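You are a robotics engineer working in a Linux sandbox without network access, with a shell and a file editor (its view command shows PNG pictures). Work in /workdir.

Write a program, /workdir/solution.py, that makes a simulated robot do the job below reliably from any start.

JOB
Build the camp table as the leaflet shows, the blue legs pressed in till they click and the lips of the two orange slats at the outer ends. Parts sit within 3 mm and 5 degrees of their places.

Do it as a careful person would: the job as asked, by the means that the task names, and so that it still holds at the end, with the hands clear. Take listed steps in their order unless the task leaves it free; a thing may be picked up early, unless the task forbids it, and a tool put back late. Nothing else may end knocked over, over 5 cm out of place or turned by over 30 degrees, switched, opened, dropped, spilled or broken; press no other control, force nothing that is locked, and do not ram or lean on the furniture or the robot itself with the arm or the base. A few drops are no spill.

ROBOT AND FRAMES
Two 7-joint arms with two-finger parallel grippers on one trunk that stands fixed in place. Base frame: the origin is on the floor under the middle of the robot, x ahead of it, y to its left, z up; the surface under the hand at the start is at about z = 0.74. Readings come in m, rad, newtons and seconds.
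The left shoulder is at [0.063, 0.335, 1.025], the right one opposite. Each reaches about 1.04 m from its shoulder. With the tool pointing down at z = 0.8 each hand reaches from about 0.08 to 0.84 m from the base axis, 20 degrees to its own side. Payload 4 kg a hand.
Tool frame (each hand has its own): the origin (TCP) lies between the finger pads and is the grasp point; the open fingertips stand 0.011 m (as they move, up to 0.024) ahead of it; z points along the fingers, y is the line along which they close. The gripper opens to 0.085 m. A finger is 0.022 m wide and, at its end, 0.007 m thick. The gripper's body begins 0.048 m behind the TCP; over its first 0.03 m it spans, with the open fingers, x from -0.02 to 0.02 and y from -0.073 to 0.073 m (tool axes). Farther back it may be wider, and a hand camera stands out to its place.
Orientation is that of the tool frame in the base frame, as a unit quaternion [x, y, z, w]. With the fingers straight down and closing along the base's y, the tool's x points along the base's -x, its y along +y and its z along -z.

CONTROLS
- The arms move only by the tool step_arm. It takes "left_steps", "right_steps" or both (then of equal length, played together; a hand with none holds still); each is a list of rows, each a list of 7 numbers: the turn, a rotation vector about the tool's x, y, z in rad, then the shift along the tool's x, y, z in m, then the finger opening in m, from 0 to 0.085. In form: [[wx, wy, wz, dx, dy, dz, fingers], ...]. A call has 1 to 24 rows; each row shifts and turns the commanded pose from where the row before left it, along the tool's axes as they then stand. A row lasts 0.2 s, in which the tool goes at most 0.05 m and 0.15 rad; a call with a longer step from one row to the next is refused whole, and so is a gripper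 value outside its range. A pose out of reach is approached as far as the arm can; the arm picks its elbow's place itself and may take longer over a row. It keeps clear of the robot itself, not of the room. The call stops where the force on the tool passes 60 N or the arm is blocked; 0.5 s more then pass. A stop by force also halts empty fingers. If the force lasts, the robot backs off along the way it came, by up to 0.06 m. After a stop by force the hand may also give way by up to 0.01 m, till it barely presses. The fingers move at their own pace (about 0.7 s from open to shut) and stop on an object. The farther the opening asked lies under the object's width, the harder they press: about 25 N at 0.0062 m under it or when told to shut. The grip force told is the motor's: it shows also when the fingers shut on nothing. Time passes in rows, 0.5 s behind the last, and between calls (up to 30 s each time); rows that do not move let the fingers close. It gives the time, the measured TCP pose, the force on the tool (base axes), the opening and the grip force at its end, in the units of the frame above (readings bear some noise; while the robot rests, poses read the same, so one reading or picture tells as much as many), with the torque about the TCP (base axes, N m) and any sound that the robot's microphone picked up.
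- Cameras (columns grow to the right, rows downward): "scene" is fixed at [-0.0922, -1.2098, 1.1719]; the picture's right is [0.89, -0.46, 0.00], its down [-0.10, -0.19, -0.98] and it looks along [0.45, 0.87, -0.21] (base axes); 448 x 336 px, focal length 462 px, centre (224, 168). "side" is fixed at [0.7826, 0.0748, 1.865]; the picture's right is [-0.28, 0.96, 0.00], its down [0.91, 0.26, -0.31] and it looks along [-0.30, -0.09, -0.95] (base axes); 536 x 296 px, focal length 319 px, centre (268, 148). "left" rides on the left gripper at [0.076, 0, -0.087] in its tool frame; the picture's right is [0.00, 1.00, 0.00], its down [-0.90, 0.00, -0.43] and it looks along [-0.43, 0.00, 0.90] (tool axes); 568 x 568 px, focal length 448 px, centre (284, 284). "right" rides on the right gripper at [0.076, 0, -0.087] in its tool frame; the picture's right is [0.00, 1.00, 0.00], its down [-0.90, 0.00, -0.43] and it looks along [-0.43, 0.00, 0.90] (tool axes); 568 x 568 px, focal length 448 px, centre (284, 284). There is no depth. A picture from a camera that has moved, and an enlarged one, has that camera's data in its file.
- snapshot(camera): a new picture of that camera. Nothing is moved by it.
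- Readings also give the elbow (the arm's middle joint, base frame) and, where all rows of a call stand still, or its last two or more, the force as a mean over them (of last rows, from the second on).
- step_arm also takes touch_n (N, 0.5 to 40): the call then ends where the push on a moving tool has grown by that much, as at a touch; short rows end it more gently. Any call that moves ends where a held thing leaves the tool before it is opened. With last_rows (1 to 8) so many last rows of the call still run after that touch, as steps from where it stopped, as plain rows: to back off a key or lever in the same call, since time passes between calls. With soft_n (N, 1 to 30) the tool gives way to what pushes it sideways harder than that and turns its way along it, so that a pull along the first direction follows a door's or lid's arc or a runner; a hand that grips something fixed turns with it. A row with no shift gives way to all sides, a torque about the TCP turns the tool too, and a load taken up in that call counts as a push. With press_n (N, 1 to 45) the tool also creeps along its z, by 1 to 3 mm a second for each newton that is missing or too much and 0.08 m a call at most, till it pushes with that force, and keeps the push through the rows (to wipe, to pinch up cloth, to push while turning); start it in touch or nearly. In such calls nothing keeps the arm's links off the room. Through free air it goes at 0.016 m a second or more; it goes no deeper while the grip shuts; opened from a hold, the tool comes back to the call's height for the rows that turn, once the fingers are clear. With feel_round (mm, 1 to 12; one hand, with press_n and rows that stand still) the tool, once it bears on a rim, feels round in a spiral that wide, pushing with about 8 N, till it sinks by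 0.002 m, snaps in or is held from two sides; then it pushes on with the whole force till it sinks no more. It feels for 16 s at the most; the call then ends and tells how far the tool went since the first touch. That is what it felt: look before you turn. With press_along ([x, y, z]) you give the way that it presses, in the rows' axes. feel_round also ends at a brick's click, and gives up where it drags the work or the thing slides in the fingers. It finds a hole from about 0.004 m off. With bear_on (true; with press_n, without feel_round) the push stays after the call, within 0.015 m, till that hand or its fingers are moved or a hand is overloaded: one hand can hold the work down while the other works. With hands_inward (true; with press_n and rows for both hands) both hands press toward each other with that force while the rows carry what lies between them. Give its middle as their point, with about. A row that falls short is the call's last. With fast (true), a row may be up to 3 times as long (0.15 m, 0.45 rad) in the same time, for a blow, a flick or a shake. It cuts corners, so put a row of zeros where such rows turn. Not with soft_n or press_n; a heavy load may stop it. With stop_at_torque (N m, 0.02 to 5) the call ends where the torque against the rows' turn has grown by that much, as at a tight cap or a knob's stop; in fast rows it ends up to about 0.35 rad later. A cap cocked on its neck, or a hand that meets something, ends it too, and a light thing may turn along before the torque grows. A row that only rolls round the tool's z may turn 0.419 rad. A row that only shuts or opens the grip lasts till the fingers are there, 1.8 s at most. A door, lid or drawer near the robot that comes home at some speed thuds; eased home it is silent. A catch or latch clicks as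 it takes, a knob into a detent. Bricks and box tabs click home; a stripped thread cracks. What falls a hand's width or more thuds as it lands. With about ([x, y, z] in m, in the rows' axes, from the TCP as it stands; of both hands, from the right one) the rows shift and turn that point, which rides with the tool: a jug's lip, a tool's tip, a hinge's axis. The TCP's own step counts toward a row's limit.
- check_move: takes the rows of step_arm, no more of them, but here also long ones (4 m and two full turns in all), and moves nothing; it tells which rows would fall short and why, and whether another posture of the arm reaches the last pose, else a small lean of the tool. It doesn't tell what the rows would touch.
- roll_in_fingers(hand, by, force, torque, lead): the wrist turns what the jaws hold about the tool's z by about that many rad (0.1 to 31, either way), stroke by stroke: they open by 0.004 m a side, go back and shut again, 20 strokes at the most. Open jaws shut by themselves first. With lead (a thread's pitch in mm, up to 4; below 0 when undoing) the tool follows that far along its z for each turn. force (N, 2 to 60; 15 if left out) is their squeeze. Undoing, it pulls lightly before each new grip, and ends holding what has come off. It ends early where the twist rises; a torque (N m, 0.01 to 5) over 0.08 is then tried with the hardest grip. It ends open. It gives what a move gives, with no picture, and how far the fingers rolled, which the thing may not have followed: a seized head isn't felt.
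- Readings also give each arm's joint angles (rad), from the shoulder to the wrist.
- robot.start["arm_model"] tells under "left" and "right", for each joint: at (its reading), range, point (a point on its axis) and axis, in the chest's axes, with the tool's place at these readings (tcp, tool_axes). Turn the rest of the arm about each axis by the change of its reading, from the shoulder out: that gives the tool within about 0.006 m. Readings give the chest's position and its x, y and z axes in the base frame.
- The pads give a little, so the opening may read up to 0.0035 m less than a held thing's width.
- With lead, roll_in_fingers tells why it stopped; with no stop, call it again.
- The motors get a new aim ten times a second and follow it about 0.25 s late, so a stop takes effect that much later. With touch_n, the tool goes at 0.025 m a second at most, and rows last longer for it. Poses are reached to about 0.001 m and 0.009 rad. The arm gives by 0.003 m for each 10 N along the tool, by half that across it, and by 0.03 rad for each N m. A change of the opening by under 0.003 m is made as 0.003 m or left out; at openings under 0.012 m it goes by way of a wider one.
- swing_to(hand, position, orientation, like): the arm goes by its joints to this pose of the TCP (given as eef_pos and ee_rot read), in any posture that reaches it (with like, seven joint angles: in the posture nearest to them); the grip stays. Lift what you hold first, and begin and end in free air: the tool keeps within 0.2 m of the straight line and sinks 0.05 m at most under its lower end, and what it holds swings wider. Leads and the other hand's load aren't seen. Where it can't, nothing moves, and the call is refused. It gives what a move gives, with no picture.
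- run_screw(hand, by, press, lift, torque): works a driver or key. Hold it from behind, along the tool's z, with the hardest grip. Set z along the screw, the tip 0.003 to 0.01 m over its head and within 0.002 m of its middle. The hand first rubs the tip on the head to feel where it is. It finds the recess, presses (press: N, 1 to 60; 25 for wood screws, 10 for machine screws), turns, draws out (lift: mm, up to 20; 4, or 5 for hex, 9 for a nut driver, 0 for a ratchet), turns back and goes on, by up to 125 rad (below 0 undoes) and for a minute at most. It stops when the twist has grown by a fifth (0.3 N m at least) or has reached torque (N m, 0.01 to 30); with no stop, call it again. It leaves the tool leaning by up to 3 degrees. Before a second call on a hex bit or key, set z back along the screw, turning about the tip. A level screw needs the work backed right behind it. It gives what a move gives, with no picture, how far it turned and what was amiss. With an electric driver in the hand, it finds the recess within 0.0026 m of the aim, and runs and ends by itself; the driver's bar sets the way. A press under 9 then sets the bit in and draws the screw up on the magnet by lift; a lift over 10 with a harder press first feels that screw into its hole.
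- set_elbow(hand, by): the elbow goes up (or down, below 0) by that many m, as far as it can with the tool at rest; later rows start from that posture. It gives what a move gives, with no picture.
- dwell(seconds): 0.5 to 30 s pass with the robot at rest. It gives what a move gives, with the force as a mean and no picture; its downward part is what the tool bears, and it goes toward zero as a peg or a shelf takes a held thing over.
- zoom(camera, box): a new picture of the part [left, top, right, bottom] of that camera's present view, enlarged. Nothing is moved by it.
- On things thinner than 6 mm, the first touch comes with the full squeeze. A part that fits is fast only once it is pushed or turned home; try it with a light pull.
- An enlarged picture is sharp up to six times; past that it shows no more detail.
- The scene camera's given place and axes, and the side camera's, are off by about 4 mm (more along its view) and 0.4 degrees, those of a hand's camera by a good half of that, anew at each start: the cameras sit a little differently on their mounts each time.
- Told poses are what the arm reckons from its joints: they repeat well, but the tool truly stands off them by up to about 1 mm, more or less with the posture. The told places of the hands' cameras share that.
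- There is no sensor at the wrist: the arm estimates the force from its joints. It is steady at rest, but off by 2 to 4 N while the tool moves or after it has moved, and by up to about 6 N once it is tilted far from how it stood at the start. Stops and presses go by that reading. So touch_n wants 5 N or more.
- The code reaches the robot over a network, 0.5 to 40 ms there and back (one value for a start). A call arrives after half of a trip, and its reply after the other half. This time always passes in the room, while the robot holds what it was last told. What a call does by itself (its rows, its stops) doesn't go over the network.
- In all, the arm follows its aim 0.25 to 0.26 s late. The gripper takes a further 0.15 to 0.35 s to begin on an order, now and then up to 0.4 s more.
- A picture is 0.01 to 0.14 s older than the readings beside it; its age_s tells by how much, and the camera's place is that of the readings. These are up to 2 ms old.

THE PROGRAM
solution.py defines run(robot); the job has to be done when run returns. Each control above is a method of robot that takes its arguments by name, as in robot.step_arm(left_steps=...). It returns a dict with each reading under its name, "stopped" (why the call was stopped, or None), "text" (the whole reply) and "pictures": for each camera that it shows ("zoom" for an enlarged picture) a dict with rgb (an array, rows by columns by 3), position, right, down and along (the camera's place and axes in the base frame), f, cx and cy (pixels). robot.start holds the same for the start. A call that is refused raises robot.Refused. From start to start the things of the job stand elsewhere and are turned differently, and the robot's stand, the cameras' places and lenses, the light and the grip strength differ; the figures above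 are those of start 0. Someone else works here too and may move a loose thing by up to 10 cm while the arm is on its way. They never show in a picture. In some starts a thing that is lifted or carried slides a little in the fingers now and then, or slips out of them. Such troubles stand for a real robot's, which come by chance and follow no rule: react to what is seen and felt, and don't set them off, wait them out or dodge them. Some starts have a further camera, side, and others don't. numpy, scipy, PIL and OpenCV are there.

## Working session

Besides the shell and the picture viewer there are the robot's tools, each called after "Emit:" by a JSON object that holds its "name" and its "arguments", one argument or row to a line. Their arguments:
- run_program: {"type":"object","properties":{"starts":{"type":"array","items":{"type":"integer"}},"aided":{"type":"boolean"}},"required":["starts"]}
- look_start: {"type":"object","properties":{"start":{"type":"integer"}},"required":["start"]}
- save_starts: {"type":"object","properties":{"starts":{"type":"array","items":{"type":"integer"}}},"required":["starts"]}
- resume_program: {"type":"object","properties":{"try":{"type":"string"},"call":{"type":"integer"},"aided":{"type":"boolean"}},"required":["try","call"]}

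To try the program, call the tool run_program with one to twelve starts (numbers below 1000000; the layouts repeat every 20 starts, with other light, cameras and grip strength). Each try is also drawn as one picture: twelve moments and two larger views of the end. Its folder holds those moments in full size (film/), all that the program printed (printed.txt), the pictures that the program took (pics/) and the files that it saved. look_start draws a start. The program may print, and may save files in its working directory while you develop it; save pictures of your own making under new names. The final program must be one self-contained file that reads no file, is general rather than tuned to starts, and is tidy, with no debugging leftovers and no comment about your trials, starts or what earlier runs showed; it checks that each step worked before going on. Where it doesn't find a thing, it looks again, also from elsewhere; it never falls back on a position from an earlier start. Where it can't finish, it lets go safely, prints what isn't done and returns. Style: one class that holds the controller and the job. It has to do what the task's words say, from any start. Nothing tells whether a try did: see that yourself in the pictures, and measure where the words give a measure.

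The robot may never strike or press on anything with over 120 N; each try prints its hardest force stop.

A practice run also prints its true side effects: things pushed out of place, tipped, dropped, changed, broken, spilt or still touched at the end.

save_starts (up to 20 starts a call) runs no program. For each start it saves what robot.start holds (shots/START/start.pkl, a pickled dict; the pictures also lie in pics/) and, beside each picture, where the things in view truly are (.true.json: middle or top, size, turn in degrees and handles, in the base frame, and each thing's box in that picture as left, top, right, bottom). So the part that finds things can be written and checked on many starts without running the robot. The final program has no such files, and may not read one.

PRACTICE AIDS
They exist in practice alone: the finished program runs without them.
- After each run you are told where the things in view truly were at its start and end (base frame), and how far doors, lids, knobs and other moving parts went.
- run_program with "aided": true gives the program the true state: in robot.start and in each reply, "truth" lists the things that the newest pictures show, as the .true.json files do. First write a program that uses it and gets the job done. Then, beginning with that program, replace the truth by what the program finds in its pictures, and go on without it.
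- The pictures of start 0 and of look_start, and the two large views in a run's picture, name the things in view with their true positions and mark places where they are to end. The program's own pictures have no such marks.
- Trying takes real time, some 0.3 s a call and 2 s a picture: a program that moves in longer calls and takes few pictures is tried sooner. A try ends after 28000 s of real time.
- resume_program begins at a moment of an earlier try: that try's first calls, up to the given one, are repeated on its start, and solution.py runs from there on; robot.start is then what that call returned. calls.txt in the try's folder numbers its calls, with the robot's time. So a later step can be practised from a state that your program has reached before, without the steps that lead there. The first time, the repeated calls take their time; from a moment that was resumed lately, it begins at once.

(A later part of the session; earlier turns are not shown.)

Emit:
{"name": "run_program", "arguments": {
  "starts": [184,185,187,188,189,190,191,192,193,194,195,197]
}}

```text
start 184: the program ran to its end; ended at 772 s after 643 calls; force stops 0; side effects: none; picture: runs/032_start184/film.png
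truly, at the start (base frame, m): table spine middle [0.487, -0.141, 0.767], turned -160.0 degrees; black table skid middle [0.722, 0.339, 0.767], turned -102.0 degrees; pegged table rail middle [0.66, -0.072, 0.77], turned -90.0 degrees; black table skid middle [0.753, -0.461, 0.763], turned -54.0 degrees; pegged table rail middle [0.71, -0.072, 0.77], turned -90.0 degrees; bamboo slat middle [0.527, 0.334, 0.769], turned -90.0 degrees; bamboo slat middle [0.526, 0.266, 0.769], turned -90.0 degrees; bamboo slat middle [0.526, 0.198, 0.769], turned -90.0 degrees; bamboo slat middle [0.525, -0.252, 0.769], turned -90.0 degrees; bamboo slat middle [0.525, -0.32, 0.769], turned -90.0 degrees; orange edge slat middle [0.526, 0.13, 0.773], turned -90.0 degrees; orange edge slat middle [0.524, -0.388, 0.773], turned -90.0 degrees; blue table leg middle [0.439, -0.461, 0.813], turned -90.0 degrees; blue table leg middle [0.494, -0.461, 0.813], turned -90.0 degrees; blue table leg middle [0.549, -0.461, 0.813], turned -90.0 degrees; blue table leg middle [0.604, -0.462, 0.813], turned -90.0 degrees
truly, at the end (base frame, m): table spine middle [0.501, -0.061, 0.767], turned -90.0 degrees; black table skid middle [0.5, 0.044, 0.767], turned -89.0 degrees; pegged table rail middle [0.431, -0.062, 0.854], turned -90.0 degrees; black table skid middle [0.501, -0.166, 0.767], turned 91.0 degrees; pegged table rail middle [0.57, -0.06, 0.854], turned -90.0 degrees; bamboo slat middle [0.5, -0.145, 0.863], turned -89.0 degrees; bamboo slat middle [0.5, 0.023, 0.863], turned -89.0 degrees; bamboo slat middle [0.5, -0.019, 0.863], turned -89.0 degrees; bamboo slat middle [0.501, -0.061, 0.863], turned -89.0 degrees; bamboo slat middle [0.501, -0.103, 0.863], turned -89.0 degrees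; orange edge slat middle [0.5, 0.065, 0.868], turned 91.0 degrees; orange edge slat middle [0.502, -0.187, 0.868], turned -89.0 degrees; blue table leg middle [0.57, 0.045, 0.808], turned -29.0 degrees; blue table leg middle [0.571, -0.165, 0.808], turned -29.0 degrees; blue table leg middle [0.431, -0.168, 0.808], turned -59.0 degrees; blue table leg middle [0.43, 0.043, 0.808], turned -29.0 degrees
the table is built

start 185: the program ran to its end; ended at 772 s after 636 calls; force stops 0; side effects: none; picture: runs/032_start185/film.png
truly, at the start (base frame, m): table spine middle [0.443, 0.098, 0.767], turned -122.0 degrees; black table skid middle [0.686, 0.357, 0.765], turned 112.0 degrees; pegged table rail middle [0.603, 0.09, 0.77], turned -90.0 degrees; black table skid middle [0.72, -0.241, 0.752], turned 15.0 degrees; pegged table rail middle [0.653, 0.09, 0.77], turned -90.0 degrees; bamboo slat middle [0.468, 0.495, 0.769], turned -90.0 degrees; bamboo slat middle [0.468, 0.427, 0.769], turned -90.0 degrees; bamboo slat middle [0.468, 0.359, 0.769], turned -90.0 degrees; bamboo slat middle [0.468, -0.091, 0.769], turned -90.0 degrees; bamboo slat middle [0.468, -0.159, 0.769], turned -90.0 degrees; orange edge slat middle [0.468, 0.291, 0.773], turned -90.0 degrees; orange edge slat middle [0.468, -0.227, 0.773], turned -90.0 degrees; blue table leg middle [0.383, -0.3, 0.813], turned -90.0 degrees; blue table leg middle [0.438, -0.3, 0.813], turned -90.0 degrees; blue table leg middle [0.493, -0.3, 0.813], turned -90.0 degrees; blue table leg middle [0.548, -0.3, 0.813], turned -90.0 degrees
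truly, at the end (base frame, m): table spine middle [0.451, 0.103, 0.767], turned -90.0 degrees; black table skid middle [0.45, 0.208, 0.767], turned 90.0 degrees; pegged table rail middle [0.381, 0.102, 0.854], turned -89.0 degrees; black table skid middle [0.452, -0.003, 0.767], turned 91.0 degrees; pegged table rail middle [0.521, 0.103, 0.854], turned -90.0 degrees; bamboo slat middle [0.452, 0.018, 0.863], turned -90.0 degrees; bamboo slat middle [0.45, 0.186, 0.863], turned -89.0 degrees; bamboo slat middle [0.451, 0.144, 0.863], turned -90.0 degrees; bamboo slat middle [0.451, 0.102, 0.863], turned -90.0 degrees; bamboo slat middle [0.452, 0.061, 0.863], turned -89.0 degrees; orange edge slat middle [0.45, 0.228, 0.868], turned 91.0 degrees; orange edge slat middle [0.452, -0.024, 0.868], turned -90.0 degrees; blue table leg middle [0.382, -0.004, 0.808], turned -29.0 degrees; blue table leg middle [0.522, -0.002, 0.808], turned -60.0 degrees; blue table leg middle [0.38, 0.207, 0.808], turned -29.0 degrees; blue table leg middle [0.52, 0.208, 0.808], turned -61.0 degrees
the table is built

start 187: the program ran to its end; ended at 834 s after 679 calls; force stops 0; side effects: none; picture: runs/032_start187/film.png
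truly, at the start (base frame, m): table spine middle [0.354, -0.017, 0.767], turned 142.0 degrees; black table skid middle [0.606, 0.423, 0.767], turned 162.0 degrees; pegged table rail middle [0.543, 0.019, 0.77], turned -92.0 degrees; black table skid middle [0.646, -0.264, 0.762], turned 84.0 degrees; pegged table rail middle [0.593, 0.018, 0.77], turned -92.0 degrees; bamboo slat middle [0.42, 0.428, 0.769], turned -92.0 degrees; bamboo slat middle [0.418, 0.36, 0.769], turned -92.0 degrees; bamboo slat middle [0.416, 0.292, 0.769], turned -92.0 degrees; bamboo slat middle [0.403, -0.158, 0.769], turned -92.0 degrees; bamboo slat middle [0.401, -0.226, 0.769], turned -92.0 degrees; orange edge slat middle [0.414, 0.224, 0.773], turned -92.0 degrees; orange edge slat middle [0.399, -0.294, 0.773], turned -92.0 degrees; blue table leg middle [0.312, -0.364, 0.813], turned -92.0 degrees; blue table leg middle [0.367, -0.366, 0.813], turned -92.0 degrees; blue table leg middle [0.422, -0.368, 0.813], turned -92.0 degrees; blue table leg middle [0.477, -0.369, 0.813], turned -92.0 degrees
truly, at the end (base frame, m): table spine middle [0.412, 0.03, 0.767], turned 87.0 degrees; black table skid middle [0.407, -0.076, 0.767], turned 88.0 degrees; pegged table rail middle [0.342, 0.032, 0.854], turned -93.0 degrees; black table skid middle [0.417, 0.135, 0.767], turned 88.0 degrees; pegged table rail middle [0.482, 0.028, 0.854], turned -93.0 degrees; bamboo slat middle [0.408, -0.054, 0.863], turned -92.0 degrees; bamboo slat middle [0.416, 0.114, 0.863], turned -92.0 degrees; bamboo slat middle [0.414, 0.072, 0.863], turned -92.0 degrees; bamboo slat middle [0.412, 0.03, 0.863], turned -92.0 degrees; bamboo slat middle [0.41, -0.013, 0.863], turned -92.0 degrees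; orange edge slat middle [0.419, 0.156, 0.868], turned 88.0 degrees; orange edge slat middle [0.406, -0.097, 0.868], turned -92.0 degrees; blue table leg middle [0.337, -0.073, 0.808], turned -33.0 degrees; blue table leg middle [0.477, -0.078, 0.808], turned -78.0 degrees; blue table leg middle [0.347, 0.137, 0.808], turned -34.0 degrees; blue table leg middle [0.487, 0.132, 0.808], turned -35.0 degrees
setback: the skid is no longer where it was
setback: the bamboo left the right hand
the table is built

start 188: the program ran to its end; ended at 794 s after 648 calls; force stops 0; side effects: none; picture: runs/032_start188/film.png
truly, at the start (base frame, m): table spine middle [0.359, -0.017, 0.767], turned -92.0 degrees; black table skid middle [0.541, 0.327, 0.767], turned -28.0 degrees; pegged table rail middle [0.504, -0.057, 0.77], turned -90.0 degrees; black table skid middle [0.608, -0.412, 0.763], turned -95.0 degrees; pegged table rail middle [0.54, -0.045, 0.77], turned 89.0 degrees; bamboo slat middle [0.366, 0.347, 0.769], turned -90.0 degrees; bamboo slat middle [0.366, 0.279, 0.769], turned -90.0 degrees; bamboo slat middle [0.367, 0.211, 0.769], turned -90.0 degrees; bamboo slat middle [0.37, -0.239, 0.769], turned -90.0 degrees; bamboo slat middle [0.37, -0.307, 0.769], turned -90.0 degrees; orange edge slat middle [0.367, 0.143, 0.773], turned -90.0 degrees; orange edge slat middle [0.371, -0.375, 0.773], turned -90.0 degrees; blue table leg middle [0.286, -0.448, 0.813], turned -90.0 degrees; blue table leg middle [0.341, -0.448, 0.813], turned -90.0 degrees; blue table leg middle [0.396, -0.448, 0.813], turned -90.0 degrees; blue table leg middle [0.451, -0.447, 0.813], turned -90.0 degrees
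truly, at the end (base frame, m): table spine middle [0.369, -0.044, 0.767], turned -88.0 degrees; black table skid middle [0.372, -0.15, 0.767], turned -88.0 degrees; pegged table rail middle [0.44, -0.043, 0.854], turned -89.0 degrees; black table skid middle [0.367, 0.061, 0.767], turned -88.0 degrees; pegged table rail middle [0.3, -0.047, 0.854], turned 91.0 degrees; bamboo slat middle [0.372, -0.129, 0.863], turned -89.0 degrees; bamboo slat middle [0.368, 0.039, 0.863], turned -88.0 degrees; bamboo slat middle [0.369, -0.003, 0.863], turned -89.0 degrees; bamboo slat middle [0.369, -0.045, 0.863], turned -89.0 degrees; bamboo slat middle [0.371, -0.086, 0.863], turned -88.0 degrees; orange edge slat middle [0.366, 0.081, 0.868], turned 92.0 degrees; orange edge slat middle [0.372, -0.171, 0.868], turned -89.0 degrees; blue table leg middle [0.302, -0.152, 0.808], turned -28.0 degrees; blue table leg middle [0.442, -0.148, 0.808], turned -28.0 degrees; blue table leg middle [0.437, 0.063, 0.808], turned 2.0 degrees; blue table leg middle [0.297, 0.059, 0.808], turned 2.0 degrees
the table is built

start 189: the program ran to its end; ended at 782 s after 650 calls; force stops 0; side effects: none; picture: runs/032_start189/film.png
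truly, at the start (base frame, m): table spine middle [0.309, 0.044, 0.767], turned 119.0 degrees; black table skid middle [0.605, 0.378, 0.752], turned -178.0 degrees; pegged table rail middle [0.5, 0.046, 0.77], turned -92.0 degrees; black table skid middle [0.585, -0.344, 0.752], turned -179.0 degrees; pegged table rail middle [0.55, 0.045, 0.77], turned -92.0 degrees; bamboo slat middle [0.377, 0.455, 0.769], turned -92.0 degrees; bamboo slat middle [0.375, 0.387, 0.769], turned -92.0 degrees; bamboo slat middle [0.373, 0.319, 0.769], turned -92.0 degrees; bamboo slat middle [0.36, -0.131, 0.769], turned -92.0 degrees; bamboo slat middle [0.358, -0.199, 0.769], turned -92.0 degrees; orange edge slat middle [0.371, 0.251, 0.773], turned -92.0 degrees; orange edge slat middle [0.357, -0.267, 0.773], turned -92.0 degrees; blue table leg middle [0.269, -0.338, 0.813], turned -92.0 degrees; blue table leg middle [0.324, -0.339, 0.813], turned -92.0 degrees; blue table leg middle [0.379, -0.341, 0.813], turned -92.0 degrees; blue table leg middle [0.434, -0.342, 0.813], turned -92.0 degrees
truly, at the end (base frame, m): table spine middle [0.367, 0.062, 0.767], turned 88.0 degrees; black table skid middle [0.364, -0.044, 0.767], turned -92.0 degrees; pegged table rail middle [0.298, 0.063, 0.854], turned -92.0 degrees; black table skid middle [0.37, 0.168, 0.767], turned -92.0 degrees; pegged table rail middle [0.437, 0.06, 0.854], turned -92.0 degrees; bamboo slat middle [0.365, -0.023, 0.863], turned -92.0 degrees; bamboo slat middle [0.371, 0.145, 0.863], turned -92.0 degrees; bamboo slat middle [0.369, 0.103, 0.863], turned -92.0 degrees; bamboo slat middle [0.368, 0.062, 0.863], turned -91.0 degrees; bamboo slat middle [0.367, 0.02, 0.863], turned -92.0 degrees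; orange edge slat middle [0.371, 0.188, 0.868], turned 89.0 degrees; orange edge slat middle [0.364, -0.064, 0.868], turned -92.0 degrees; blue table leg middle [0.294, -0.042, 0.808], turned -33.0 degrees; blue table leg middle [0.434, -0.046, 0.808], turned -77.0 degrees; blue table leg middle [0.3, 0.169, 0.808], turned -43.0 degrees; blue table leg middle [0.44, 0.165, 0.808], turned -41.0 degrees
the table is built

start 190: the program ran to its end; ended at 817 s after 673 calls; force stops 0; side effects: none; picture: runs/032_start190/film.png
truly, at the start (base frame, m): table spine middle [0.501, -0.009, 0.767], turned 56.0 degrees; black table skid middle [0.827, 0.322, 0.761], turned -85.0 degrees; pegged table rail middle [0.688, -0.027, 0.77], turned -92.0 degrees; black table skid middle [0.793, -0.378, 0.752], turned -177.0 degrees; pegged table rail middle [0.738, -0.028, 0.77], turned -92.0 degrees; bamboo slat middle [0.564, 0.381, 0.769], turned -92.0 degrees; bamboo slat middle [0.562, 0.314, 0.769], turned -92.0 degrees; bamboo slat middle [0.56, 0.246, 0.769], turned -92.0 degrees; bamboo slat middle [0.548, -0.204, 0.769], turned -92.0 degrees; bamboo slat middle [0.546, -0.272, 0.769], turned -92.0 degrees; orange edge slat middle [0.558, 0.178, 0.773], turned -92.0 degrees; orange edge slat middle [0.544, -0.34, 0.773], turned -92.0 degrees; blue table leg middle [0.457, -0.411, 0.813], turned -92.0 degrees; blue table leg middle [0.512, -0.412, 0.813], turned -92.0 degrees; blue table leg middle [0.567, -0.414, 0.813], turned -92.0 degrees; blue table leg middle [0.622, -0.415, 0.813], turned -92.0 degrees
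truly, at the end (base frame, m): table spine middle [0.529, -0.013, 0.767], turned 89.0 degrees; black table skid middle [0.528, -0.118, 0.767], turned -92.0 degrees; pegged table rail middle [0.46, -0.011, 0.854], turned -91.0 degrees; black table skid middle [0.531, 0.092, 0.767], turned -92.0 degrees; pegged table rail middle [0.6, -0.015, 0.854], turned -91.0 degrees; bamboo slat middle [0.529, -0.097, 0.863], turned -92.0 degrees; bamboo slat middle [0.532, 0.071, 0.863], turned -92.0 degrees; bamboo slat middle [0.531, 0.029, 0.863], turned -92.0 degrees; bamboo slat middle [0.53, -0.013, 0.863], turned -91.0 degrees; bamboo slat middle [0.529, -0.055, 0.863], turned -92.0 degrees; orange edge slat middle [0.533, 0.113, 0.868], turned 89.0 degrees; orange edge slat middle [0.528, -0.139, 0.868], turned -92.0 degrees; blue table leg middle [0.458, -0.116, 0.808], turned -62.0 degrees; blue table leg middle [0.598, -0.12, 0.808], turned -64.0 degrees; blue table leg middle [0.461, 0.094, 0.808], turned -33.0 degrees; blue table leg middle [0.601, 0.09, 0.808], turned -63.0 degrees
the table is built

start 191: the program ran to its end; ended at 851 s after 687 calls; force stops 0; side effects: none; picture: runs/032_start191/film.png
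truly, at the start (base frame, m): table spine middle [0.547, 0.037, 0.767], turned 148.0 degrees; black table skid middle [0.824, 0.388, 0.762], turned -110.0 degrees; pegged table rail middle [0.713, 0.055, 0.77], turned -90.0 degrees; black table skid middle [0.803, -0.303, 0.764], turned 129.0 degrees; pegged table rail middle [0.763, 0.055, 0.77], turned -90.0 degrees; bamboo slat middle [0.579, 0.46, 0.769], turned -90.0 degrees; bamboo slat middle [0.579, 0.392, 0.769], turned -90.0 degrees; bamboo slat middle [0.579, 0.324, 0.769], turned -90.0 degrees; bamboo slat middle [0.578, -0.126, 0.769], turned -90.0 degrees; bamboo slat middle [0.578, -0.194, 0.769], turned -90.0 degrees; orange edge slat middle [0.578, 0.256, 0.773], turned -90.0 degrees; orange edge slat middle [0.578, -0.262, 0.773], turned -90.0 degrees; blue table leg middle [0.493, -0.335, 0.813], turned -90.0 degrees; blue table leg middle [0.548, -0.335, 0.813], turned -90.0 degrees; blue table leg middle [0.603, -0.335, 0.813], turned -90.0 degrees; blue table leg middle [0.658, -0.335, 0.813], turned -90.0 degrees
truly, at the end (base frame, m): table spine middle [0.557, 0.064, 0.767], turned 91.0 degrees; black table skid middle [0.559, -0.041, 0.767], turned -89.0 degrees; pegged table rail middle [0.488, 0.063, 0.854], turned 91.0 degrees; black table skid middle [0.555, 0.169, 0.767], turned 90.0 degrees; pegged table rail middle [0.627, 0.064, 0.854], turned -89.0 degrees; bamboo slat middle [0.558, -0.02, 0.863], turned -90.0 degrees; bamboo slat middle [0.556, 0.148, 0.863], turned -89.0 degrees; bamboo slat middle [0.557, 0.106, 0.863], turned -90.0 degrees; bamboo slat middle [0.557, 0.064, 0.863], turned -90.0 degrees; bamboo slat middle [0.558, 0.022, 0.863], turned -90.0 degrees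; orange edge slat middle [0.556, 0.19, 0.868], turned 91.0 degrees; orange edge slat middle [0.559, -0.063, 0.868], turned -90.0 degrees; blue table leg middle [0.629, -0.041, 0.808], turned -61.0 degrees; blue table leg middle [0.485, 0.169, 0.808], turned -30.0 degrees; blue table leg middle [0.625, 0.17, 0.808], turned -60.0 degrees; blue table leg middle [0.489, -0.042, 0.808], turned -59.0 degrees
the table is built

start 192: the program ran to its end; ended at 810 s after 674 calls; force stops 0; side effects: none; picture: runs/032_start192/film.png
truly, at the start (base frame, m): table spine middle [0.411, -0.127, 0.767], turned 178.0 degrees; black table skid middle [0.632, 0.306, 0.767], turned -169.0 degrees; pegged table rail middle [0.601, -0.059, 0.77], turned -92.0 degrees; black table skid middle [0.652, -0.413, 0.767], turned -58.0 degrees; pegged table rail middle [0.651, -0.061, 0.77], turned -92.0 degrees; bamboo slat middle [0.479, 0.35, 0.769], turned -92.0 degrees; bamboo slat middle [0.477, 0.282, 0.769], turned -92.0 degrees; bamboo slat middle [0.475, 0.214, 0.769], turned -92.0 degrees; bamboo slat middle [0.46, -0.236, 0.769], turned -92.0 degrees; bamboo slat middle [0.458, -0.304, 0.769], turned -92.0 degrees; orange edge slat middle [0.473, 0.146, 0.773], turned -92.0 degrees; orange edge slat middle [0.456, -0.372, 0.773], turned -92.0 degrees; blue table leg middle [0.369, -0.442, 0.813], turned -92.0 degrees; blue table leg middle [0.424, -0.444, 0.813], turned -92.0 degrees; blue table leg middle [0.479, -0.445, 0.813], turned -92.0 degrees; blue table leg middle [0.534, -0.447, 0.813], turned -92.0 degrees
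truly, at the end (base frame, m): table spine middle [0.452, -0.042, 0.767], turned -92.0 degrees; black table skid middle [0.449, -0.147, 0.767], turned -91.0 degrees; pegged table rail middle [0.382, -0.041, 0.854], turned -92.0 degrees; black table skid middle [0.456, 0.063, 0.767], turned -91.0 degrees; pegged table rail middle [0.522, -0.043, 0.854], turned -92.0 degrees; bamboo slat middle [0.45, -0.126, 0.863], turned -91.0 degrees; bamboo slat middle [0.456, 0.042, 0.863], turned -91.0 degrees; bamboo slat middle [0.454, 0.0, 0.863], turned -91.0 degrees; bamboo slat middle [0.453, -0.041, 0.863], turned -91.0 degrees; bamboo slat middle [0.452, -0.084, 0.863], turned -91.0 degrees; orange edge slat middle [0.457, 0.084, 0.868], turned 89.0 degrees; orange edge slat middle [0.448, -0.168, 0.868], turned -90.0 degrees; blue table leg middle [0.526, 0.062, 0.808], turned -32.0 degrees; blue table leg middle [0.386, 0.064, 0.808], turned -2.0 degrees; blue table leg middle [0.379, -0.146, 0.808], turned -63.0 degrees; blue table leg middle [0.519, -0.148, 0.808], turned -64.0 degrees
the table is built

start 193: the program ran to its end; ended at 779 s after 650 calls; force stops 0; side effects: none; picture: runs/032_start193/film.png
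truly, at the start (base frame, m): table spine middle [0.551, 0.105, 0.767], turned -108.0 degrees; black table skid middle [0.786, 0.41, 0.76], turned 54.0 degrees; pegged table rail middle [0.653, 0.09, 0.77], turned -90.0 degrees; black table skid middle [0.778, -0.208, 0.76], turned 130.0 degrees; pegged table rail middle [0.703, 0.09, 0.77], turned -90.0 degrees; bamboo slat middle [0.518, 0.495, 0.769], turned -90.0 degrees; bamboo slat middle [0.518, 0.427, 0.769], turned -90.0 degrees; bamboo slat middle [0.518, 0.359, 0.769], turned -90.0 degrees; bamboo slat middle [0.518, -0.091, 0.769], turned -90.0 degrees; bamboo slat middle [0.518, -0.159, 0.769], turned -90.0 degrees; orange edge slat middle [0.518, 0.291, 0.773], turned -90.0 degrees; orange edge slat middle [0.518, -0.227, 0.773], turned -90.0 degrees; blue table leg middle [0.433, -0.3, 0.813], turned -90.0 degrees; blue table leg middle [0.488, -0.3, 0.813], turned -90.0 degrees; blue table leg middle [0.543, -0.3, 0.813], turned -90.0 degrees; blue table leg middle [0.598, -0.3, 0.813], turned -90.0 degrees
truly, at the end (base frame, m): table spine middle [0.494, 0.103, 0.767], turned -89.0 degrees; black table skid middle [0.495, -0.003, 0.767], turned 91.0 degrees; pegged table rail middle [0.424, 0.102, 0.854], turned -89.0 degrees; black table skid middle [0.492, 0.208, 0.767], turned 90.0 degrees; pegged table rail middle [0.563, 0.103, 0.854], turned -89.0 degrees; bamboo slat middle [0.494, 0.018, 0.863], turned -89.0 degrees; bamboo slat middle [0.492, 0.186, 0.863], turned -89.0 degrees; bamboo slat middle [0.492, 0.145, 0.863], turned -90.0 degrees; bamboo slat middle [0.493, 0.102, 0.863], turned -90.0 degrees; bamboo slat middle [0.495, 0.061, 0.863], turned -89.0 degrees; orange edge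 slat middle [0.492, 0.228, 0.868], turned 91.0 degrees; orange edge slat middle [0.496, -0.023, 0.868], turned -89.0 degrees; blue table leg middle [0.425, -0.004, 0.808], turned -60.0 degrees; blue table leg middle [0.565, -0.002, 0.808], turned -59.0 degrees; blue table leg middle [0.422, 0.207, 0.808], turned -29.0 degrees; blue table leg middle [0.562, 0.208, 0.808], turned -30.0 degrees
the table is built

start 194: the program ran to its end; ended at 766 s after 637 calls; force stops 0; side effects: none; picture: runs/032_start194/film.png
truly, at the start (base frame, m): table spine middle [0.357, 0.01, 0.767], turned 150.0 degrees; black table skid middle [0.586, 0.277, 0.765], turned 90.0 degrees; pegged table rail middle [0.503, 0.04, 0.77], turned -90.0 degrees; black table skid middle [0.642, -0.264, 0.76], turned -66.0 degrees; pegged table rail middle [0.553, 0.04, 0.77], turned -90.0 degrees; bamboo slat middle [0.368, 0.445, 0.769], turned -90.0 degrees; bamboo slat middle [0.368, 0.377, 0.769], turned -90.0 degrees; bamboo slat middle [0.368, 0.309, 0.769], turned -90.0 degrees; bamboo slat middle [0.368, -0.141, 0.769], turned -90.0 degrees; bamboo slat middle [0.368, -0.209, 0.769], turned -90.0 degrees; orange edge slat middle [0.368, 0.241, 0.773], turned -90.0 degrees; orange edge slat middle [0.368, -0.277, 0.773], turned -90.0 degrees; blue table leg middle [0.283, -0.35, 0.813], turned -90.0 degrees; blue table leg middle [0.338, -0.35, 0.813], turned -90.0 degrees; blue table leg middle [0.393, -0.35, 0.813], turned -90.0 degrees; blue table leg middle [0.448, -0.35, 0.813], turned -90.0 degrees
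truly, at the end (base frame, m): table spine middle [0.372, 0.048, 0.767], turned 89.0 degrees; black table skid middle [0.373, 0.153, 0.767], turned 89.0 degrees; pegged table rail middle [0.302, 0.049, 0.854], turned -91.0 degrees; black table skid middle [0.37, -0.057, 0.767], turned -91.0 degrees; pegged table rail middle [0.442, 0.047, 0.854], turned -91.0 degrees; bamboo slat middle [0.371, -0.036, 0.863], turned -91.0 degrees; bamboo slat middle [0.372, 0.132, 0.863], turned -91.0 degrees; bamboo slat middle [0.372, 0.091, 0.863], turned -91.0 degrees; bamboo slat middle [0.372, 0.048, 0.863], turned -91.0 degrees; bamboo slat middle [0.371, 0.007, 0.863], turned -91.0 degrees; orange edge slat middle [0.374, 0.174, 0.868], turned 90.0 degrees; orange edge slat middle [0.371, -0.078, 0.868], turned -91.0 degrees; blue table leg middle [0.3, -0.057, 0.808], turned -30.0 degrees; blue table leg middle [0.44, -0.058, 0.808], turned -61.0 degrees; blue table leg middle [0.303, 0.154, 0.808], turned -30.0 degrees; blue table leg middle [0.443, 0.152, 0.808], turned -31.0 degrees
the table is built

start 195: the program ran to its end; ended at 818 s after 665 calls; force stops 0; side effects: none; picture: runs/032_start195/film.png
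truly, at the start (base frame, m): table spine middle [0.397, 0.033, 0.767], turned 83.0 degrees; black table skid middle [0.713, 0.27, 0.761], turned -82.0 degrees; pegged table rail middle [0.587, 0.007, 0.77], turned -90.0 degrees; black table skid middle [0.652, -0.381, 0.767], turned -169.0 degrees; pegged table rail middle [0.637, 0.007, 0.77], turned -90.0 degrees; bamboo slat middle [0.449, 0.411, 0.769], turned -90.0 degrees; bamboo slat middle [0.45, 0.343, 0.769], turned -90.0 degrees; bamboo slat middle [0.45, 0.275, 0.769], turned -90.0 degrees; bamboo slat middle [0.453, -0.175, 0.769], turned -90.0 degrees; bamboo slat middle [0.453, -0.243, 0.769], turned -90.0 degrees; orange edge slat middle [0.451, 0.207, 0.773], turned -90.0 degrees; orange edge slat middle [0.453, -0.311, 0.773], turned -90.0 degrees; blue table leg middle [0.369, -0.384, 0.813], turned -90.0 degrees; blue table leg middle [0.424, -0.384, 0.813], turned -90.0 degrees; blue table leg middle [0.479, -0.384, 0.813], turned -90.0 degrees; blue table leg middle [0.534, -0.383, 0.813], turned -90.0 degrees
truly, at the end (base frame, m): table spine middle [0.45, 0.017, 0.767], turned 91.0 degrees; black table skid middle [0.448, 0.122, 0.767], turned -89.0 degrees; pegged table rail middle [0.38, 0.016, 0.854], turned -89.0 degrees; black table skid middle [0.451, -0.088, 0.767], turned -89.0 degrees; pegged table rail middle [0.52, 0.018, 0.854], turned -89.0 degrees; bamboo slat middle [0.452, -0.067, 0.863], turned -89.0 degrees; bamboo slat middle [0.449, 0.101, 0.863], turned -89.0 degrees; bamboo slat middle [0.45, 0.059, 0.863], turned -90.0 degrees; bamboo slat middle [0.45, 0.016, 0.863], turned -89.0 degrees; bamboo slat middle [0.451, -0.025, 0.863], turned -89.0 degrees;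 orange edge slat middle [0.449, 0.142, 0.868], turned 91.0 degrees; orange edge slat middle [0.452, -0.11, 0.868], turned -89.0 degrees; blue table leg middle [0.381, -0.089, 0.808], turned -59.0 degrees; blue table leg middle [0.521, -0.087, 0.808], turned -59.0 degrees; blue table leg middle [0.378, 0.121, 0.808], turned -29.0 degrees; blue table leg middle [0.518, 0.123, 0.808], turned -59.0 degrees
the table is built

start 197: the program ran to its end; ended at 851 s after 689 calls; force stops 0; side effects: none; picture: runs/032_start197/film.png
truly, at the start (base frame, m): table spine middle [0.464, 0.017, 0.767], turned -105.0 degrees; black table skid middle [0.705, 0.412, 0.752], turned 170.0 degrees; pegged table rail middle [0.603, 0.04, 0.77], turned -90.0 degrees; black table skid middle [0.688, -0.274, 0.765], turned 79.0 degrees; pegged table rail middle [0.658, -0.004, 0.77], turned 88.0 degrees; bamboo slat middle [0.468, 0.445, 0.769], turned -90.0 degrees; bamboo slat middle [0.468, 0.377, 0.769], turned -90.0 degrees; bamboo slat middle [0.468, 0.309, 0.769], turned -90.0 degrees; bamboo slat middle [0.468, -0.141, 0.769], turned -90.0 degrees; bamboo slat middle [0.468, -0.209, 0.769], turned -90.0 degrees; orange edge slat middle [0.468, 0.241, 0.773], turned -90.0 degrees; orange edge slat middle [0.468, -0.277, 0.773], turned -90.0 degrees; blue table leg middle [0.383, -0.35, 0.813], turned -90.0 degrees; blue table leg middle [0.438, -0.35, 0.813], turned -90.0 degrees; blue table leg middle [0.493, -0.35, 0.813], turned -90.0 degrees; blue table leg middle [0.548, -0.35, 0.813], turned -90.0 degrees
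truly, at the end (base frame, m): table spine middle [0.448, 0.051, 0.767], turned -89.0 degrees; black table skid middle [0.45, -0.054, 0.767], turned 91.0 degrees; pegged table rail middle [0.378, 0.05, 0.854], turned -89.0 degrees; black table skid middle [0.446, 0.156, 0.767], turned 91.0 degrees; pegged table rail middle [0.519, 0.053, 0.854], turned 91.0 degrees; bamboo slat middle [0.45, -0.033, 0.863], turned -89.0 degrees; bamboo slat middle [0.447, 0.135, 0.863], turned -89.0 degrees; bamboo slat middle [0.447, 0.093, 0.863], turned -89.0 degrees; bamboo slat middle [0.449, 0.051, 0.863], turned -89.0 degrees; bamboo slat middle [0.449, 0.009, 0.863], turned -89.0 degrees; orange edge slat middle [0.446, 0.177, 0.868], turned 91.0 degrees; orange edge slat middle [0.45, -0.075, 0.868], turned -89.0 degrees; blue table leg middle [0.38, -0.056, 0.808], turned -58.0 degrees; blue table leg middle [0.516, 0.157, 0.808], turned -29.0 degrees; blue table leg middle [0.376, 0.155, 0.808], turned -29.0 degrees; blue table leg middle [0.52, -0.053, 0.808], turned -60.0 degrees
setback: the orange left the right hand
the table is built
```

View /workdir/runs/032_start197/film.png

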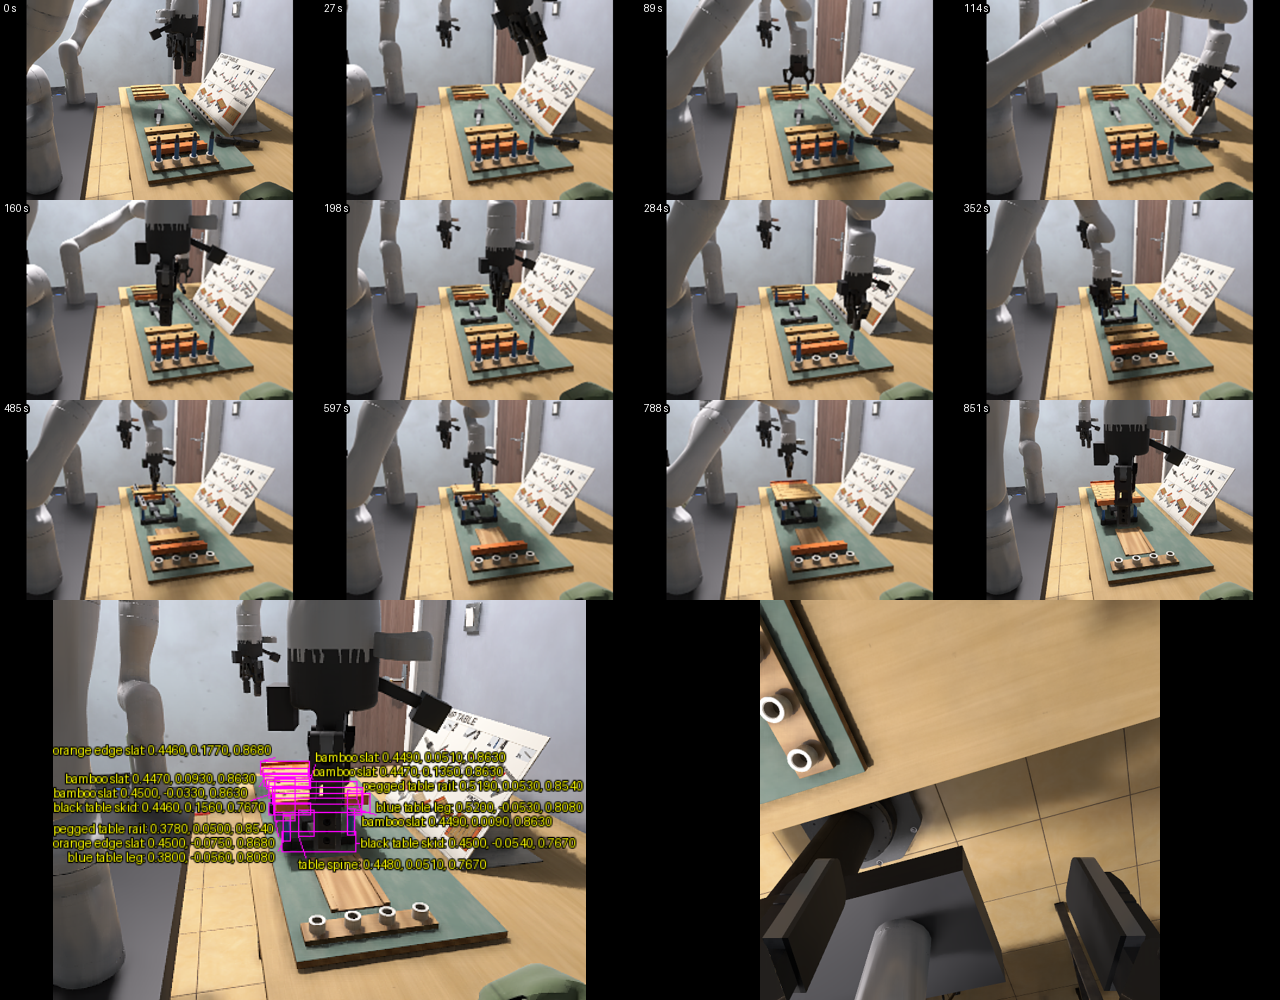

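```bash
cd /workdir && for s in 187 197; do grep -E 'SETBACK|END' runs/032_start$s/log.txt; done; cp -r src old/src_032; cat src/d1_moving.py
```

```text
  65    SETBACK the skid is no longer where it was
 386     SETBACK the bamboo left the right hand
 679  END t=900
 568   SETBACK the orange left the right hand
 689  END t=907


class Setback(Exception):
    """Something is not as expected, so the scene has to be looked over again."""


class TableBuilder:
    """The controller of both arms, and the job."""

    KIT = {"orange": 2, "bamboo": 5, "leg": 4, "rail": 2, "spine": 1, "skid": 2}
    AREA = (0.15, 1.05, -0.72, 0.72)
    LOOKOUTS = [(0.38, -0.24), (0.64, -0.24), (0.64, -0.48), (0.50, -0.40), (0.38, -0.48),
                (0.38, 0.24), (0.38, 0.0), (0.64, 0.0), (0.64, 0.24), (0.51, 0.46)]
    FURTHER_LOOKOUTS = [(0.50, -0.12), (0.74, -0.36), (0.44, -0.32), (0.50, -0.60),
                        (0.50, 0.12), (0.74, 0.12), (0.72, 0.40), (0.36, 0.48)]
    PATIENCE = 7     # setbacks in a row before it gives up

    def __init__(self, robot):
        self.robot = robot
        self.reading = robot.start
        chest = np.array(robot.start["chest position"])
        self.shoulder = {"left": chest + (0.063, 0.335, 0), "right": chest + (0.063, -0.335, 0)}
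        self.aim = {hand: self.tool(hand) for hand in HANDS}
        self.opening = dict.fromkeys(HANDS, 0.085)
        self.held = dict.fromkeys(HANDS)
        self.busy = "left"
        self.told_mount, self.mount, self.cast = {}, {}, {}
        self.table, self.mat, self.site = 0.74, None, None
        self.parts, self.fixtures, self.decoys = [], [], []
        self.slots = dict.fromkeys(
            [SPINE, *SKIDS] + [("leg", (side, end)) for side in (1, -1) for end in (1, -1)] + RAILS
            + [("bamboo", peg) for peg in (0, 1, 2, -1, -2)] + [("orange", 3), ("orange", -3)])

    # ------------------------------------------------------------ moving

    def tool(self, hand):
        pose = shift(*self.reading[hand + "_eef_pos"])
        pose[:3, :3] = Rotation.from_quat(self.reading[hand + "_ee_rot"]).as_matrix()
        return pose

    def force(self, hand):
        return np.array(self.reading[hand + "_contact_force"])

    def is_at(self, hand, goal):
        return distance(self.tool(hand), goal) < 0.003 and angle_between(self.tool(hand), goal) < 0.025

    def play(self, paths, **guard):
        """Leads the hands along equally long lists of poses; tells if nothing stopped them."""
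        self.busy = next(iter(paths))
        for start in range(0, len(paths[self.busy]), 24):
            rows, aims = {hand + "_steps": [] for hand in paths}, dict(self.aim)
            for hand, path in paths.items():
                for pose in path[start:start + 24]:
                    step, aims[hand] = inverse(aims[hand]) @ pose, pose
                    row = np.r_[Rotation.from_matrix(step[:3, :3]).as_rotvec(), step[:3, 3], self.opening[hand]]
                    rows[hand + "_steps"].append(row.tolist())
            self.reading = self.robot.step_arm(**rows, **guard)
            stopped = self.reading["stopped"]
            cut_short = stopped or "out of reach" in self.reading["text"]
            self.aim = {h: self.tool(h) if cut_short and h in paths else aims[h] for h in HANDS}
            if "left the tool" in str(stopped):
                self.settle(1.0)
            self.check_holds()
            if cut_short:
                return not stopped
        return True

    def settle(self, seconds=0.5):
        self.reading = self.robot.dwell(seconds=seconds)
        self.check_holds()

    def check_holds(self):
        """Keeps the held parts' poses up to date, and notices when one has slipped."""
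        for hand, part in self.held.items():
            if not part:
                continue
            part.pose, opening = self.tool(hand) @ part.grip, self.reading[hand + "_opening"]
            if part.kind == "leg" and PIN_WIDTH - 0.002 < opening < part.width - 0.0025:
                pinched = apply(inverse(part.grip), 0.018 * UP)[2]
                part.width, part.grip = PIN_WIDTH, part.grip @ shift(z=pinched - PIN_AT)
                raise Setback("the leg has slid down to its pin")
            if opening < part.width - 0.005:
                self.held = {h: None if p is part else p for h, p in self.held.items()}
                self.opening[hand] = part.width + 0.01
                self.forget(part)
                raise Setback(f"the {part.kind} left the {hand} hand")

    def move(self, hand, goal, step=0.045, **guard):
        return self.play({hand: between(self.shoulder[hand], self.aim[hand], goal, step)}, **guard)

    def follow(self, hand, path):
        """A move through free air, which has to arrive."""
        goal = path[-1]
        for _ in range(3):
            if not self.play({hand: path}):
                break
            if not self.is_at(hand, goal):
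                self.settle()
            if self.is_at(hand, goal):
                return
            if np.linalg.norm(self.force(hand)) > 12:
                break
            self.aim[hand] = self.tool(hand)
            path = between(self.shoulder[hand], self.aim[hand], goal, 0.02)
        raise Setback(f"the {hand} hand did not get through")

    def glide(self, hand, goal, step=0.045):
        self.follow(hand, between(self.shoulder[hand], self.aim[hand], goal, step))

    def back_off(self, hand, length, step=0.045):
        """Draws the hand back along its fingers."""
        self.glide(hand, within_reach(self.shoulder[hand], self.aim[hand] @ shift(z=-length)), step)

    def set_fingers(self, hand, opening):
        self.opening[hand] = float(np.clip(opening, 0, 0.085))
        self.play({hand: [self.aim[hand]]})

    def poke(self, hand, tool, drop):
        """Brings the shut fingers that far over a pose and feels down to it; tells if they got there."""
        self.set_fingers(hand, 0.0)
        self.travel(hand, moved(tool, drop * UP))
        self.move(hand, tool, drop / 3, touch_n=8)
        return distance(self.tool(hand), tool) < 0.004

    def relax(self, hand, direction):
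        """Takes back the part of the command that only presses along the direction."""
        lag = (self.tool(hand) - self.aim[hand])[:3, 3] @ direction
        self.move(hand, moved(self.aim[hand], lag * direction), 0.01)

    def bear_down(self, hand, newtons, until_click=False):
        """Presses straight down in small steps; tells if a click was heard."""
        clicked = self.heard_click()
        for _ in range(16):
            missing = newtons - self.force(hand)[2]
            if missing < 1.5 or (clicked and until_click):
                break
            moving = self.move(hand, moved(self.aim[hand], -np.clip(missing / 2, 2, 4) * MM * UP))
            clicked |= self.heard_click()
            if not moving:
                break
        return clicked

    def heard_click(self):
        return any(word in str(self.reading.get("heard")) for word in ("snap", "click"))

    def swing(self, hand, goal):
        """Goes by the joints to a pose in free air, ending elbow up; tells if that could be done."""
        side = np.sign(self.shoulder[hand][1])
        bearing = np.arctan2(*(wrist(goal) - self.shoulder[hand])[1::-1])
        like = [-side * bearing, 0.3, 0, 1.5, 0, 1.3, -side * wrap(heading(goal) - bearing)]
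        try:
            self.reading = self.robot.swing_to(
                hand=hand, position=goal[:3, 3].tolist(), like=np.array(like).tolist(),
                orientation=Rotation.from_matrix(goal[:3, :3]).as_quat().tolist())
        except self.robot.Refused:
            return False
        self.aim[hand] = goal if self.is_at(hand, goal) else self.tool(hand)
        self.check_holds()
        return True

    def mend_posture(self, hand):
        """Undoes the shoulder's drift toward its stop, and the elbow's drift to the side."""
        shoulder, joints = self.shoulder[hand], self.reading[hand + "_joint angles"]
        if abs(joints[0]) > 2.4 or abs(joints[2]) > (2.2 if self.held[hand] else 1.4):
            rise = max(0.0, self.table + 0.33 - self.aim[hand][2, 3])
            self.move(hand, within_reach(shoulder, moved(self.aim[hand], rise * UP)))
            if self.aim[hand][2, 3] > self.table + 0.28:
                self.swing(hand, self.aim[hand])
        out = unit(wrist(self.tool(hand)) - shoulder)
        elbow = self.reading[hand + "_elbow"] - shoulder
        if unit(elbow - (elbow @ out) * out) @ unit(UP - out[2] * out) < np.cos(35 * DEG):
            with suppress(self.robot.Refused):
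                self.reading = self.robot.set_elbow(hand=hand, by=0.3)
            if not self.is_at(hand, self.aim[hand]):
                self.aim[hand] = self.tool(hand)
            self.check_holds()

    def unwind(self, hand):
        """Swings the arm into the posture that all other moves start from."""
        for x, z in ((0.42, 1.10), (0.48, 1.05), (0.38, 1.15)):
            if self.swing(hand, pointing_down((x, self.shoulder[hand][1], z), 0)):
                return

    # ------------------------------------------------------------ room to move

    def width_mm(self, hand):
        return int(round(self.reading[hand + "_opening"] / MM))

    def obstacles(self, hand):
        """Everything the hand has to keep clear of."""
        other = HANDS[hand == "left"]
        things = [part for part in self.parts if part is not self.held[hand]]
        return things + self.fixtures + [body(hand_shape(self.width_mm(other)), self.aim[other])]

    def hand_points(self, hand):
        """The hand and its load, in the tool's frame."""
        part = self.held[hand]
        if part:
            return np.vstack([hand_shape(self.width_mm(hand)).skin, apply(part.grip, part.shape.skin)])
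        return hand_shape(max(self.width_mm(hand), round(self.opening[hand] / MM))).skin

    def route(self, hand, goal):
        """Poses over the hand and over the goal, as low as leaves a clear way between them."""
        shoulder, start = self.shoulder[hand], self.aim[hand]
        points, things = self.hand_points(hand), self.obstacles(hand)
        near = min(clearance(apply(pose, points), things, 0.008) for pose in (start, goal)) - 0.001
        wide = min(0.018, near + 0.2 * np.hypot(*(goal - start)[:2, 3]) + 0.03 * angle_between(start, goal))
        routes = []
        heights = np.arange(min(start[2, 3], goal[2, 3], 1.12), 1.13, 0.02)
        for height, back in itertools.product(heights, (0, 0.08)):
            vias = [within_reach(shoulder, moved(pose, (-np.clip(x - 0.6, 0, back), 0, max(0, height - z))))
                    for pose in (start, goal) for x, _, z in [pose[:3, 3]]]
            across = between(shoulder, *vias, 0.02, 0.1)
            upright = between(shoulder, start, vias[0], 0.02) + between(shoulder, vias[1], goal, 0.02)
            margin = min(clearance(apply(pose, points), things) - need
                         for poses, need in ((across, wide), (upright, near)) for pose in poses)
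            if margin >= 0:
                return vias
            routes.append((margin, vias))
        return max(routes, key=first)[1]

    def travel(self, hand, goal):
        """Takes the hand to a pose in free air, over whatever stands in between."""
        self.mend_posture(hand)
        shoulder, (raised, above) = self.shoulder[hand], self.route(hand, goal)
        path = between(shoulder, raised, above, 0.04)
        if distance(self.aim[hand], raised) > MM:
            path = between(shoulder, self.aim[hand], raised, 0.04) + [raised] + path
        self.follow(hand, path)
        if distance(above, goal) > 0:
            self.glide(hand, goal, 0.03)

    def park(self, hand):
        side = np.sign(self.shoulder[hand][1])
        rest = pointing_down((0.36, side * 0.52, 1.02), side * 0.3)
        if distance(self.aim[hand], rest) > 0.02:
            self.travel(hand, rest)
            self.mend_posture(hand)

    def make_way_for(self, hand):
        self.park(HANDS[hand == "left"])

    def withdraw(self):
        """Raises both hands off whatever they touch."""
        for hand in sorted(HANDS, key=lambda h: h == self.busy):
            self.aim[hand] = self.tool(hand)
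            if self.aim[hand][2, 3] < self.table + 0.26:
                self.set_fingers(hand, self.opening[hand])
                self.move(hand, within_reach(self.shoulder[hand], moved(self.aim[hand], 0.04 * UP)), 0.015)
```

```bash
cd /workdir && cat src/*.py > solution.py && python -c "import solution; print('ok')" && awk 'length>120' solution.py | wc -l && wc -l solution.py && grep -nE "open\(|pickle|truth|time\.|DEV|print\(" solution.py; python -m pyflakes solution.py 2>&1 | head; sed -n 1,60p solution.py; grep -n "#" solution.py | grep -v -- "-----" 
```

```text
ok
0
2293 solution.py
2276:            print("setback:", trouble)
2289:        print("the table is built" if done else f"not done: {left or 'the last check'}")
python3.13: No module named pyflakes
"""Builds the camp table with two arms, guided by the two hand cameras.

Every part is a small 3-D model whose edges are fitted to the pictures. Poses
are 4 x 4 matrices in the base frame; lengths are in metres.
"""
import itertools
from contextlib import suppress
from functools import lru_cache
from types import SimpleNamespace

import cv2
import numpy as np
from scipy import ndimage
from scipy.spatial import ConvexHull
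from scipy.spatial.transform import Rotation

HANDS = ("left", "right")
SLATS = ("bamboo", "orange")
SPINE, SKIDS, RAILS = ("spine", 0), [("skid", 1), ("skid", -1)], [("rail", -1), ("rail", 1)]
UP = np.array([0.0, 0.0, 1.0])
DEG = np.pi / 180
MM = 0.001

# Measures of the kit.
SKID_AT = 0.105          # skid from the spine's middle
SOCKET_AT = 0.070        # socket from the skid's middle
PEG_PITCH = 0.042
PIN_AT = 0.086           # a leg's pin over its foot
PIN_WIDTH = 0.010
LEG_FOOT = -0.008        # a clicked leg's foot over the skid's axis
RAIL_OVER_FOOT = 0.089   # a seated rail's axis over the leg's foot
SLAT_OVER_RAIL = 0.015
MAT_THICKNESS = 0.015
RACK_HEIGHT = 0.008      # a stored slat's underside over the mat
CUP_HEIGHT = 0.010       # a stored leg's foot over the mat

# How far off its place a part is lined up, and the two strokes that bring it in.
STROKES = {"skid": (0.028, 0.013, 0.017), "leg": (0.026, 0.012, 0.014),
           "rail": (0.023, 0.013, 0.010), "slat": (0.018, 0.0102, 0.0)}
# How far off (mm) and askew (degrees) a part may look while it can only be in its place.
SLACK = {"spine": ((12, 12, 3.5), 6), "skid": ((4, 24, 3.5), 6), "leg": ((5, 5, 4.5), 4),
         "rail": ((5, 5, 3.5), 2.5), "slat": ((5, 5, 3.5), 3)}


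# ---------------------------------------------------------------- poses

def first(items):
    return items[0]


def shift(x=0.0, y=0.0, z=0.0):
    pose = np.eye(4)
    pose[:3, 3] = x, y, z
    return pose


def turn(axis, angle):
    pose = np.eye(4)
    pose[:3, :3] = Rotation.from_euler(axis, angle).as_matrix()
    return pose
24:# Measures of the kit.
25:SKID_AT = 0.105          # skid from the spine's middle
26:SOCKET_AT = 0.070        # socket from the skid's middle
28:PIN_AT = 0.086           # a leg's pin over its foot
30:LEG_FOOT = -0.008        # a clicked leg's foot over the skid's axis
31:RAIL_OVER_FOOT = 0.089   # a seated rail's axis over the leg's foot
34:RACK_HEIGHT = 0.008      # a stored slat's underside over the mat
35:CUP_HEIGHT = 0.010       # a stored leg's foot over the mat
37:# How far off its place a part is lined up, and the two strokes that bring it in.
40:# How far off (mm) and askew (degrees) a part may look while it can only be in its place.
607:CLEARLY_SEEN, FAINTLY_SEEN = 70, 20     # weights of evidence for a part
760:NEAREST, FARTHEST = 0.262, 0.722     # from shoulder to wrist
763:# The turns and shifts of a part that are easily taken for one another.
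972:    PATIENCE = 7     # setbacks in a row before it gives up
1234:        elif abs(view.pose[:3, 2] @ part.pose[:3, 0]) > 0.88:     # seen end-on, its pitch hardly shows
```

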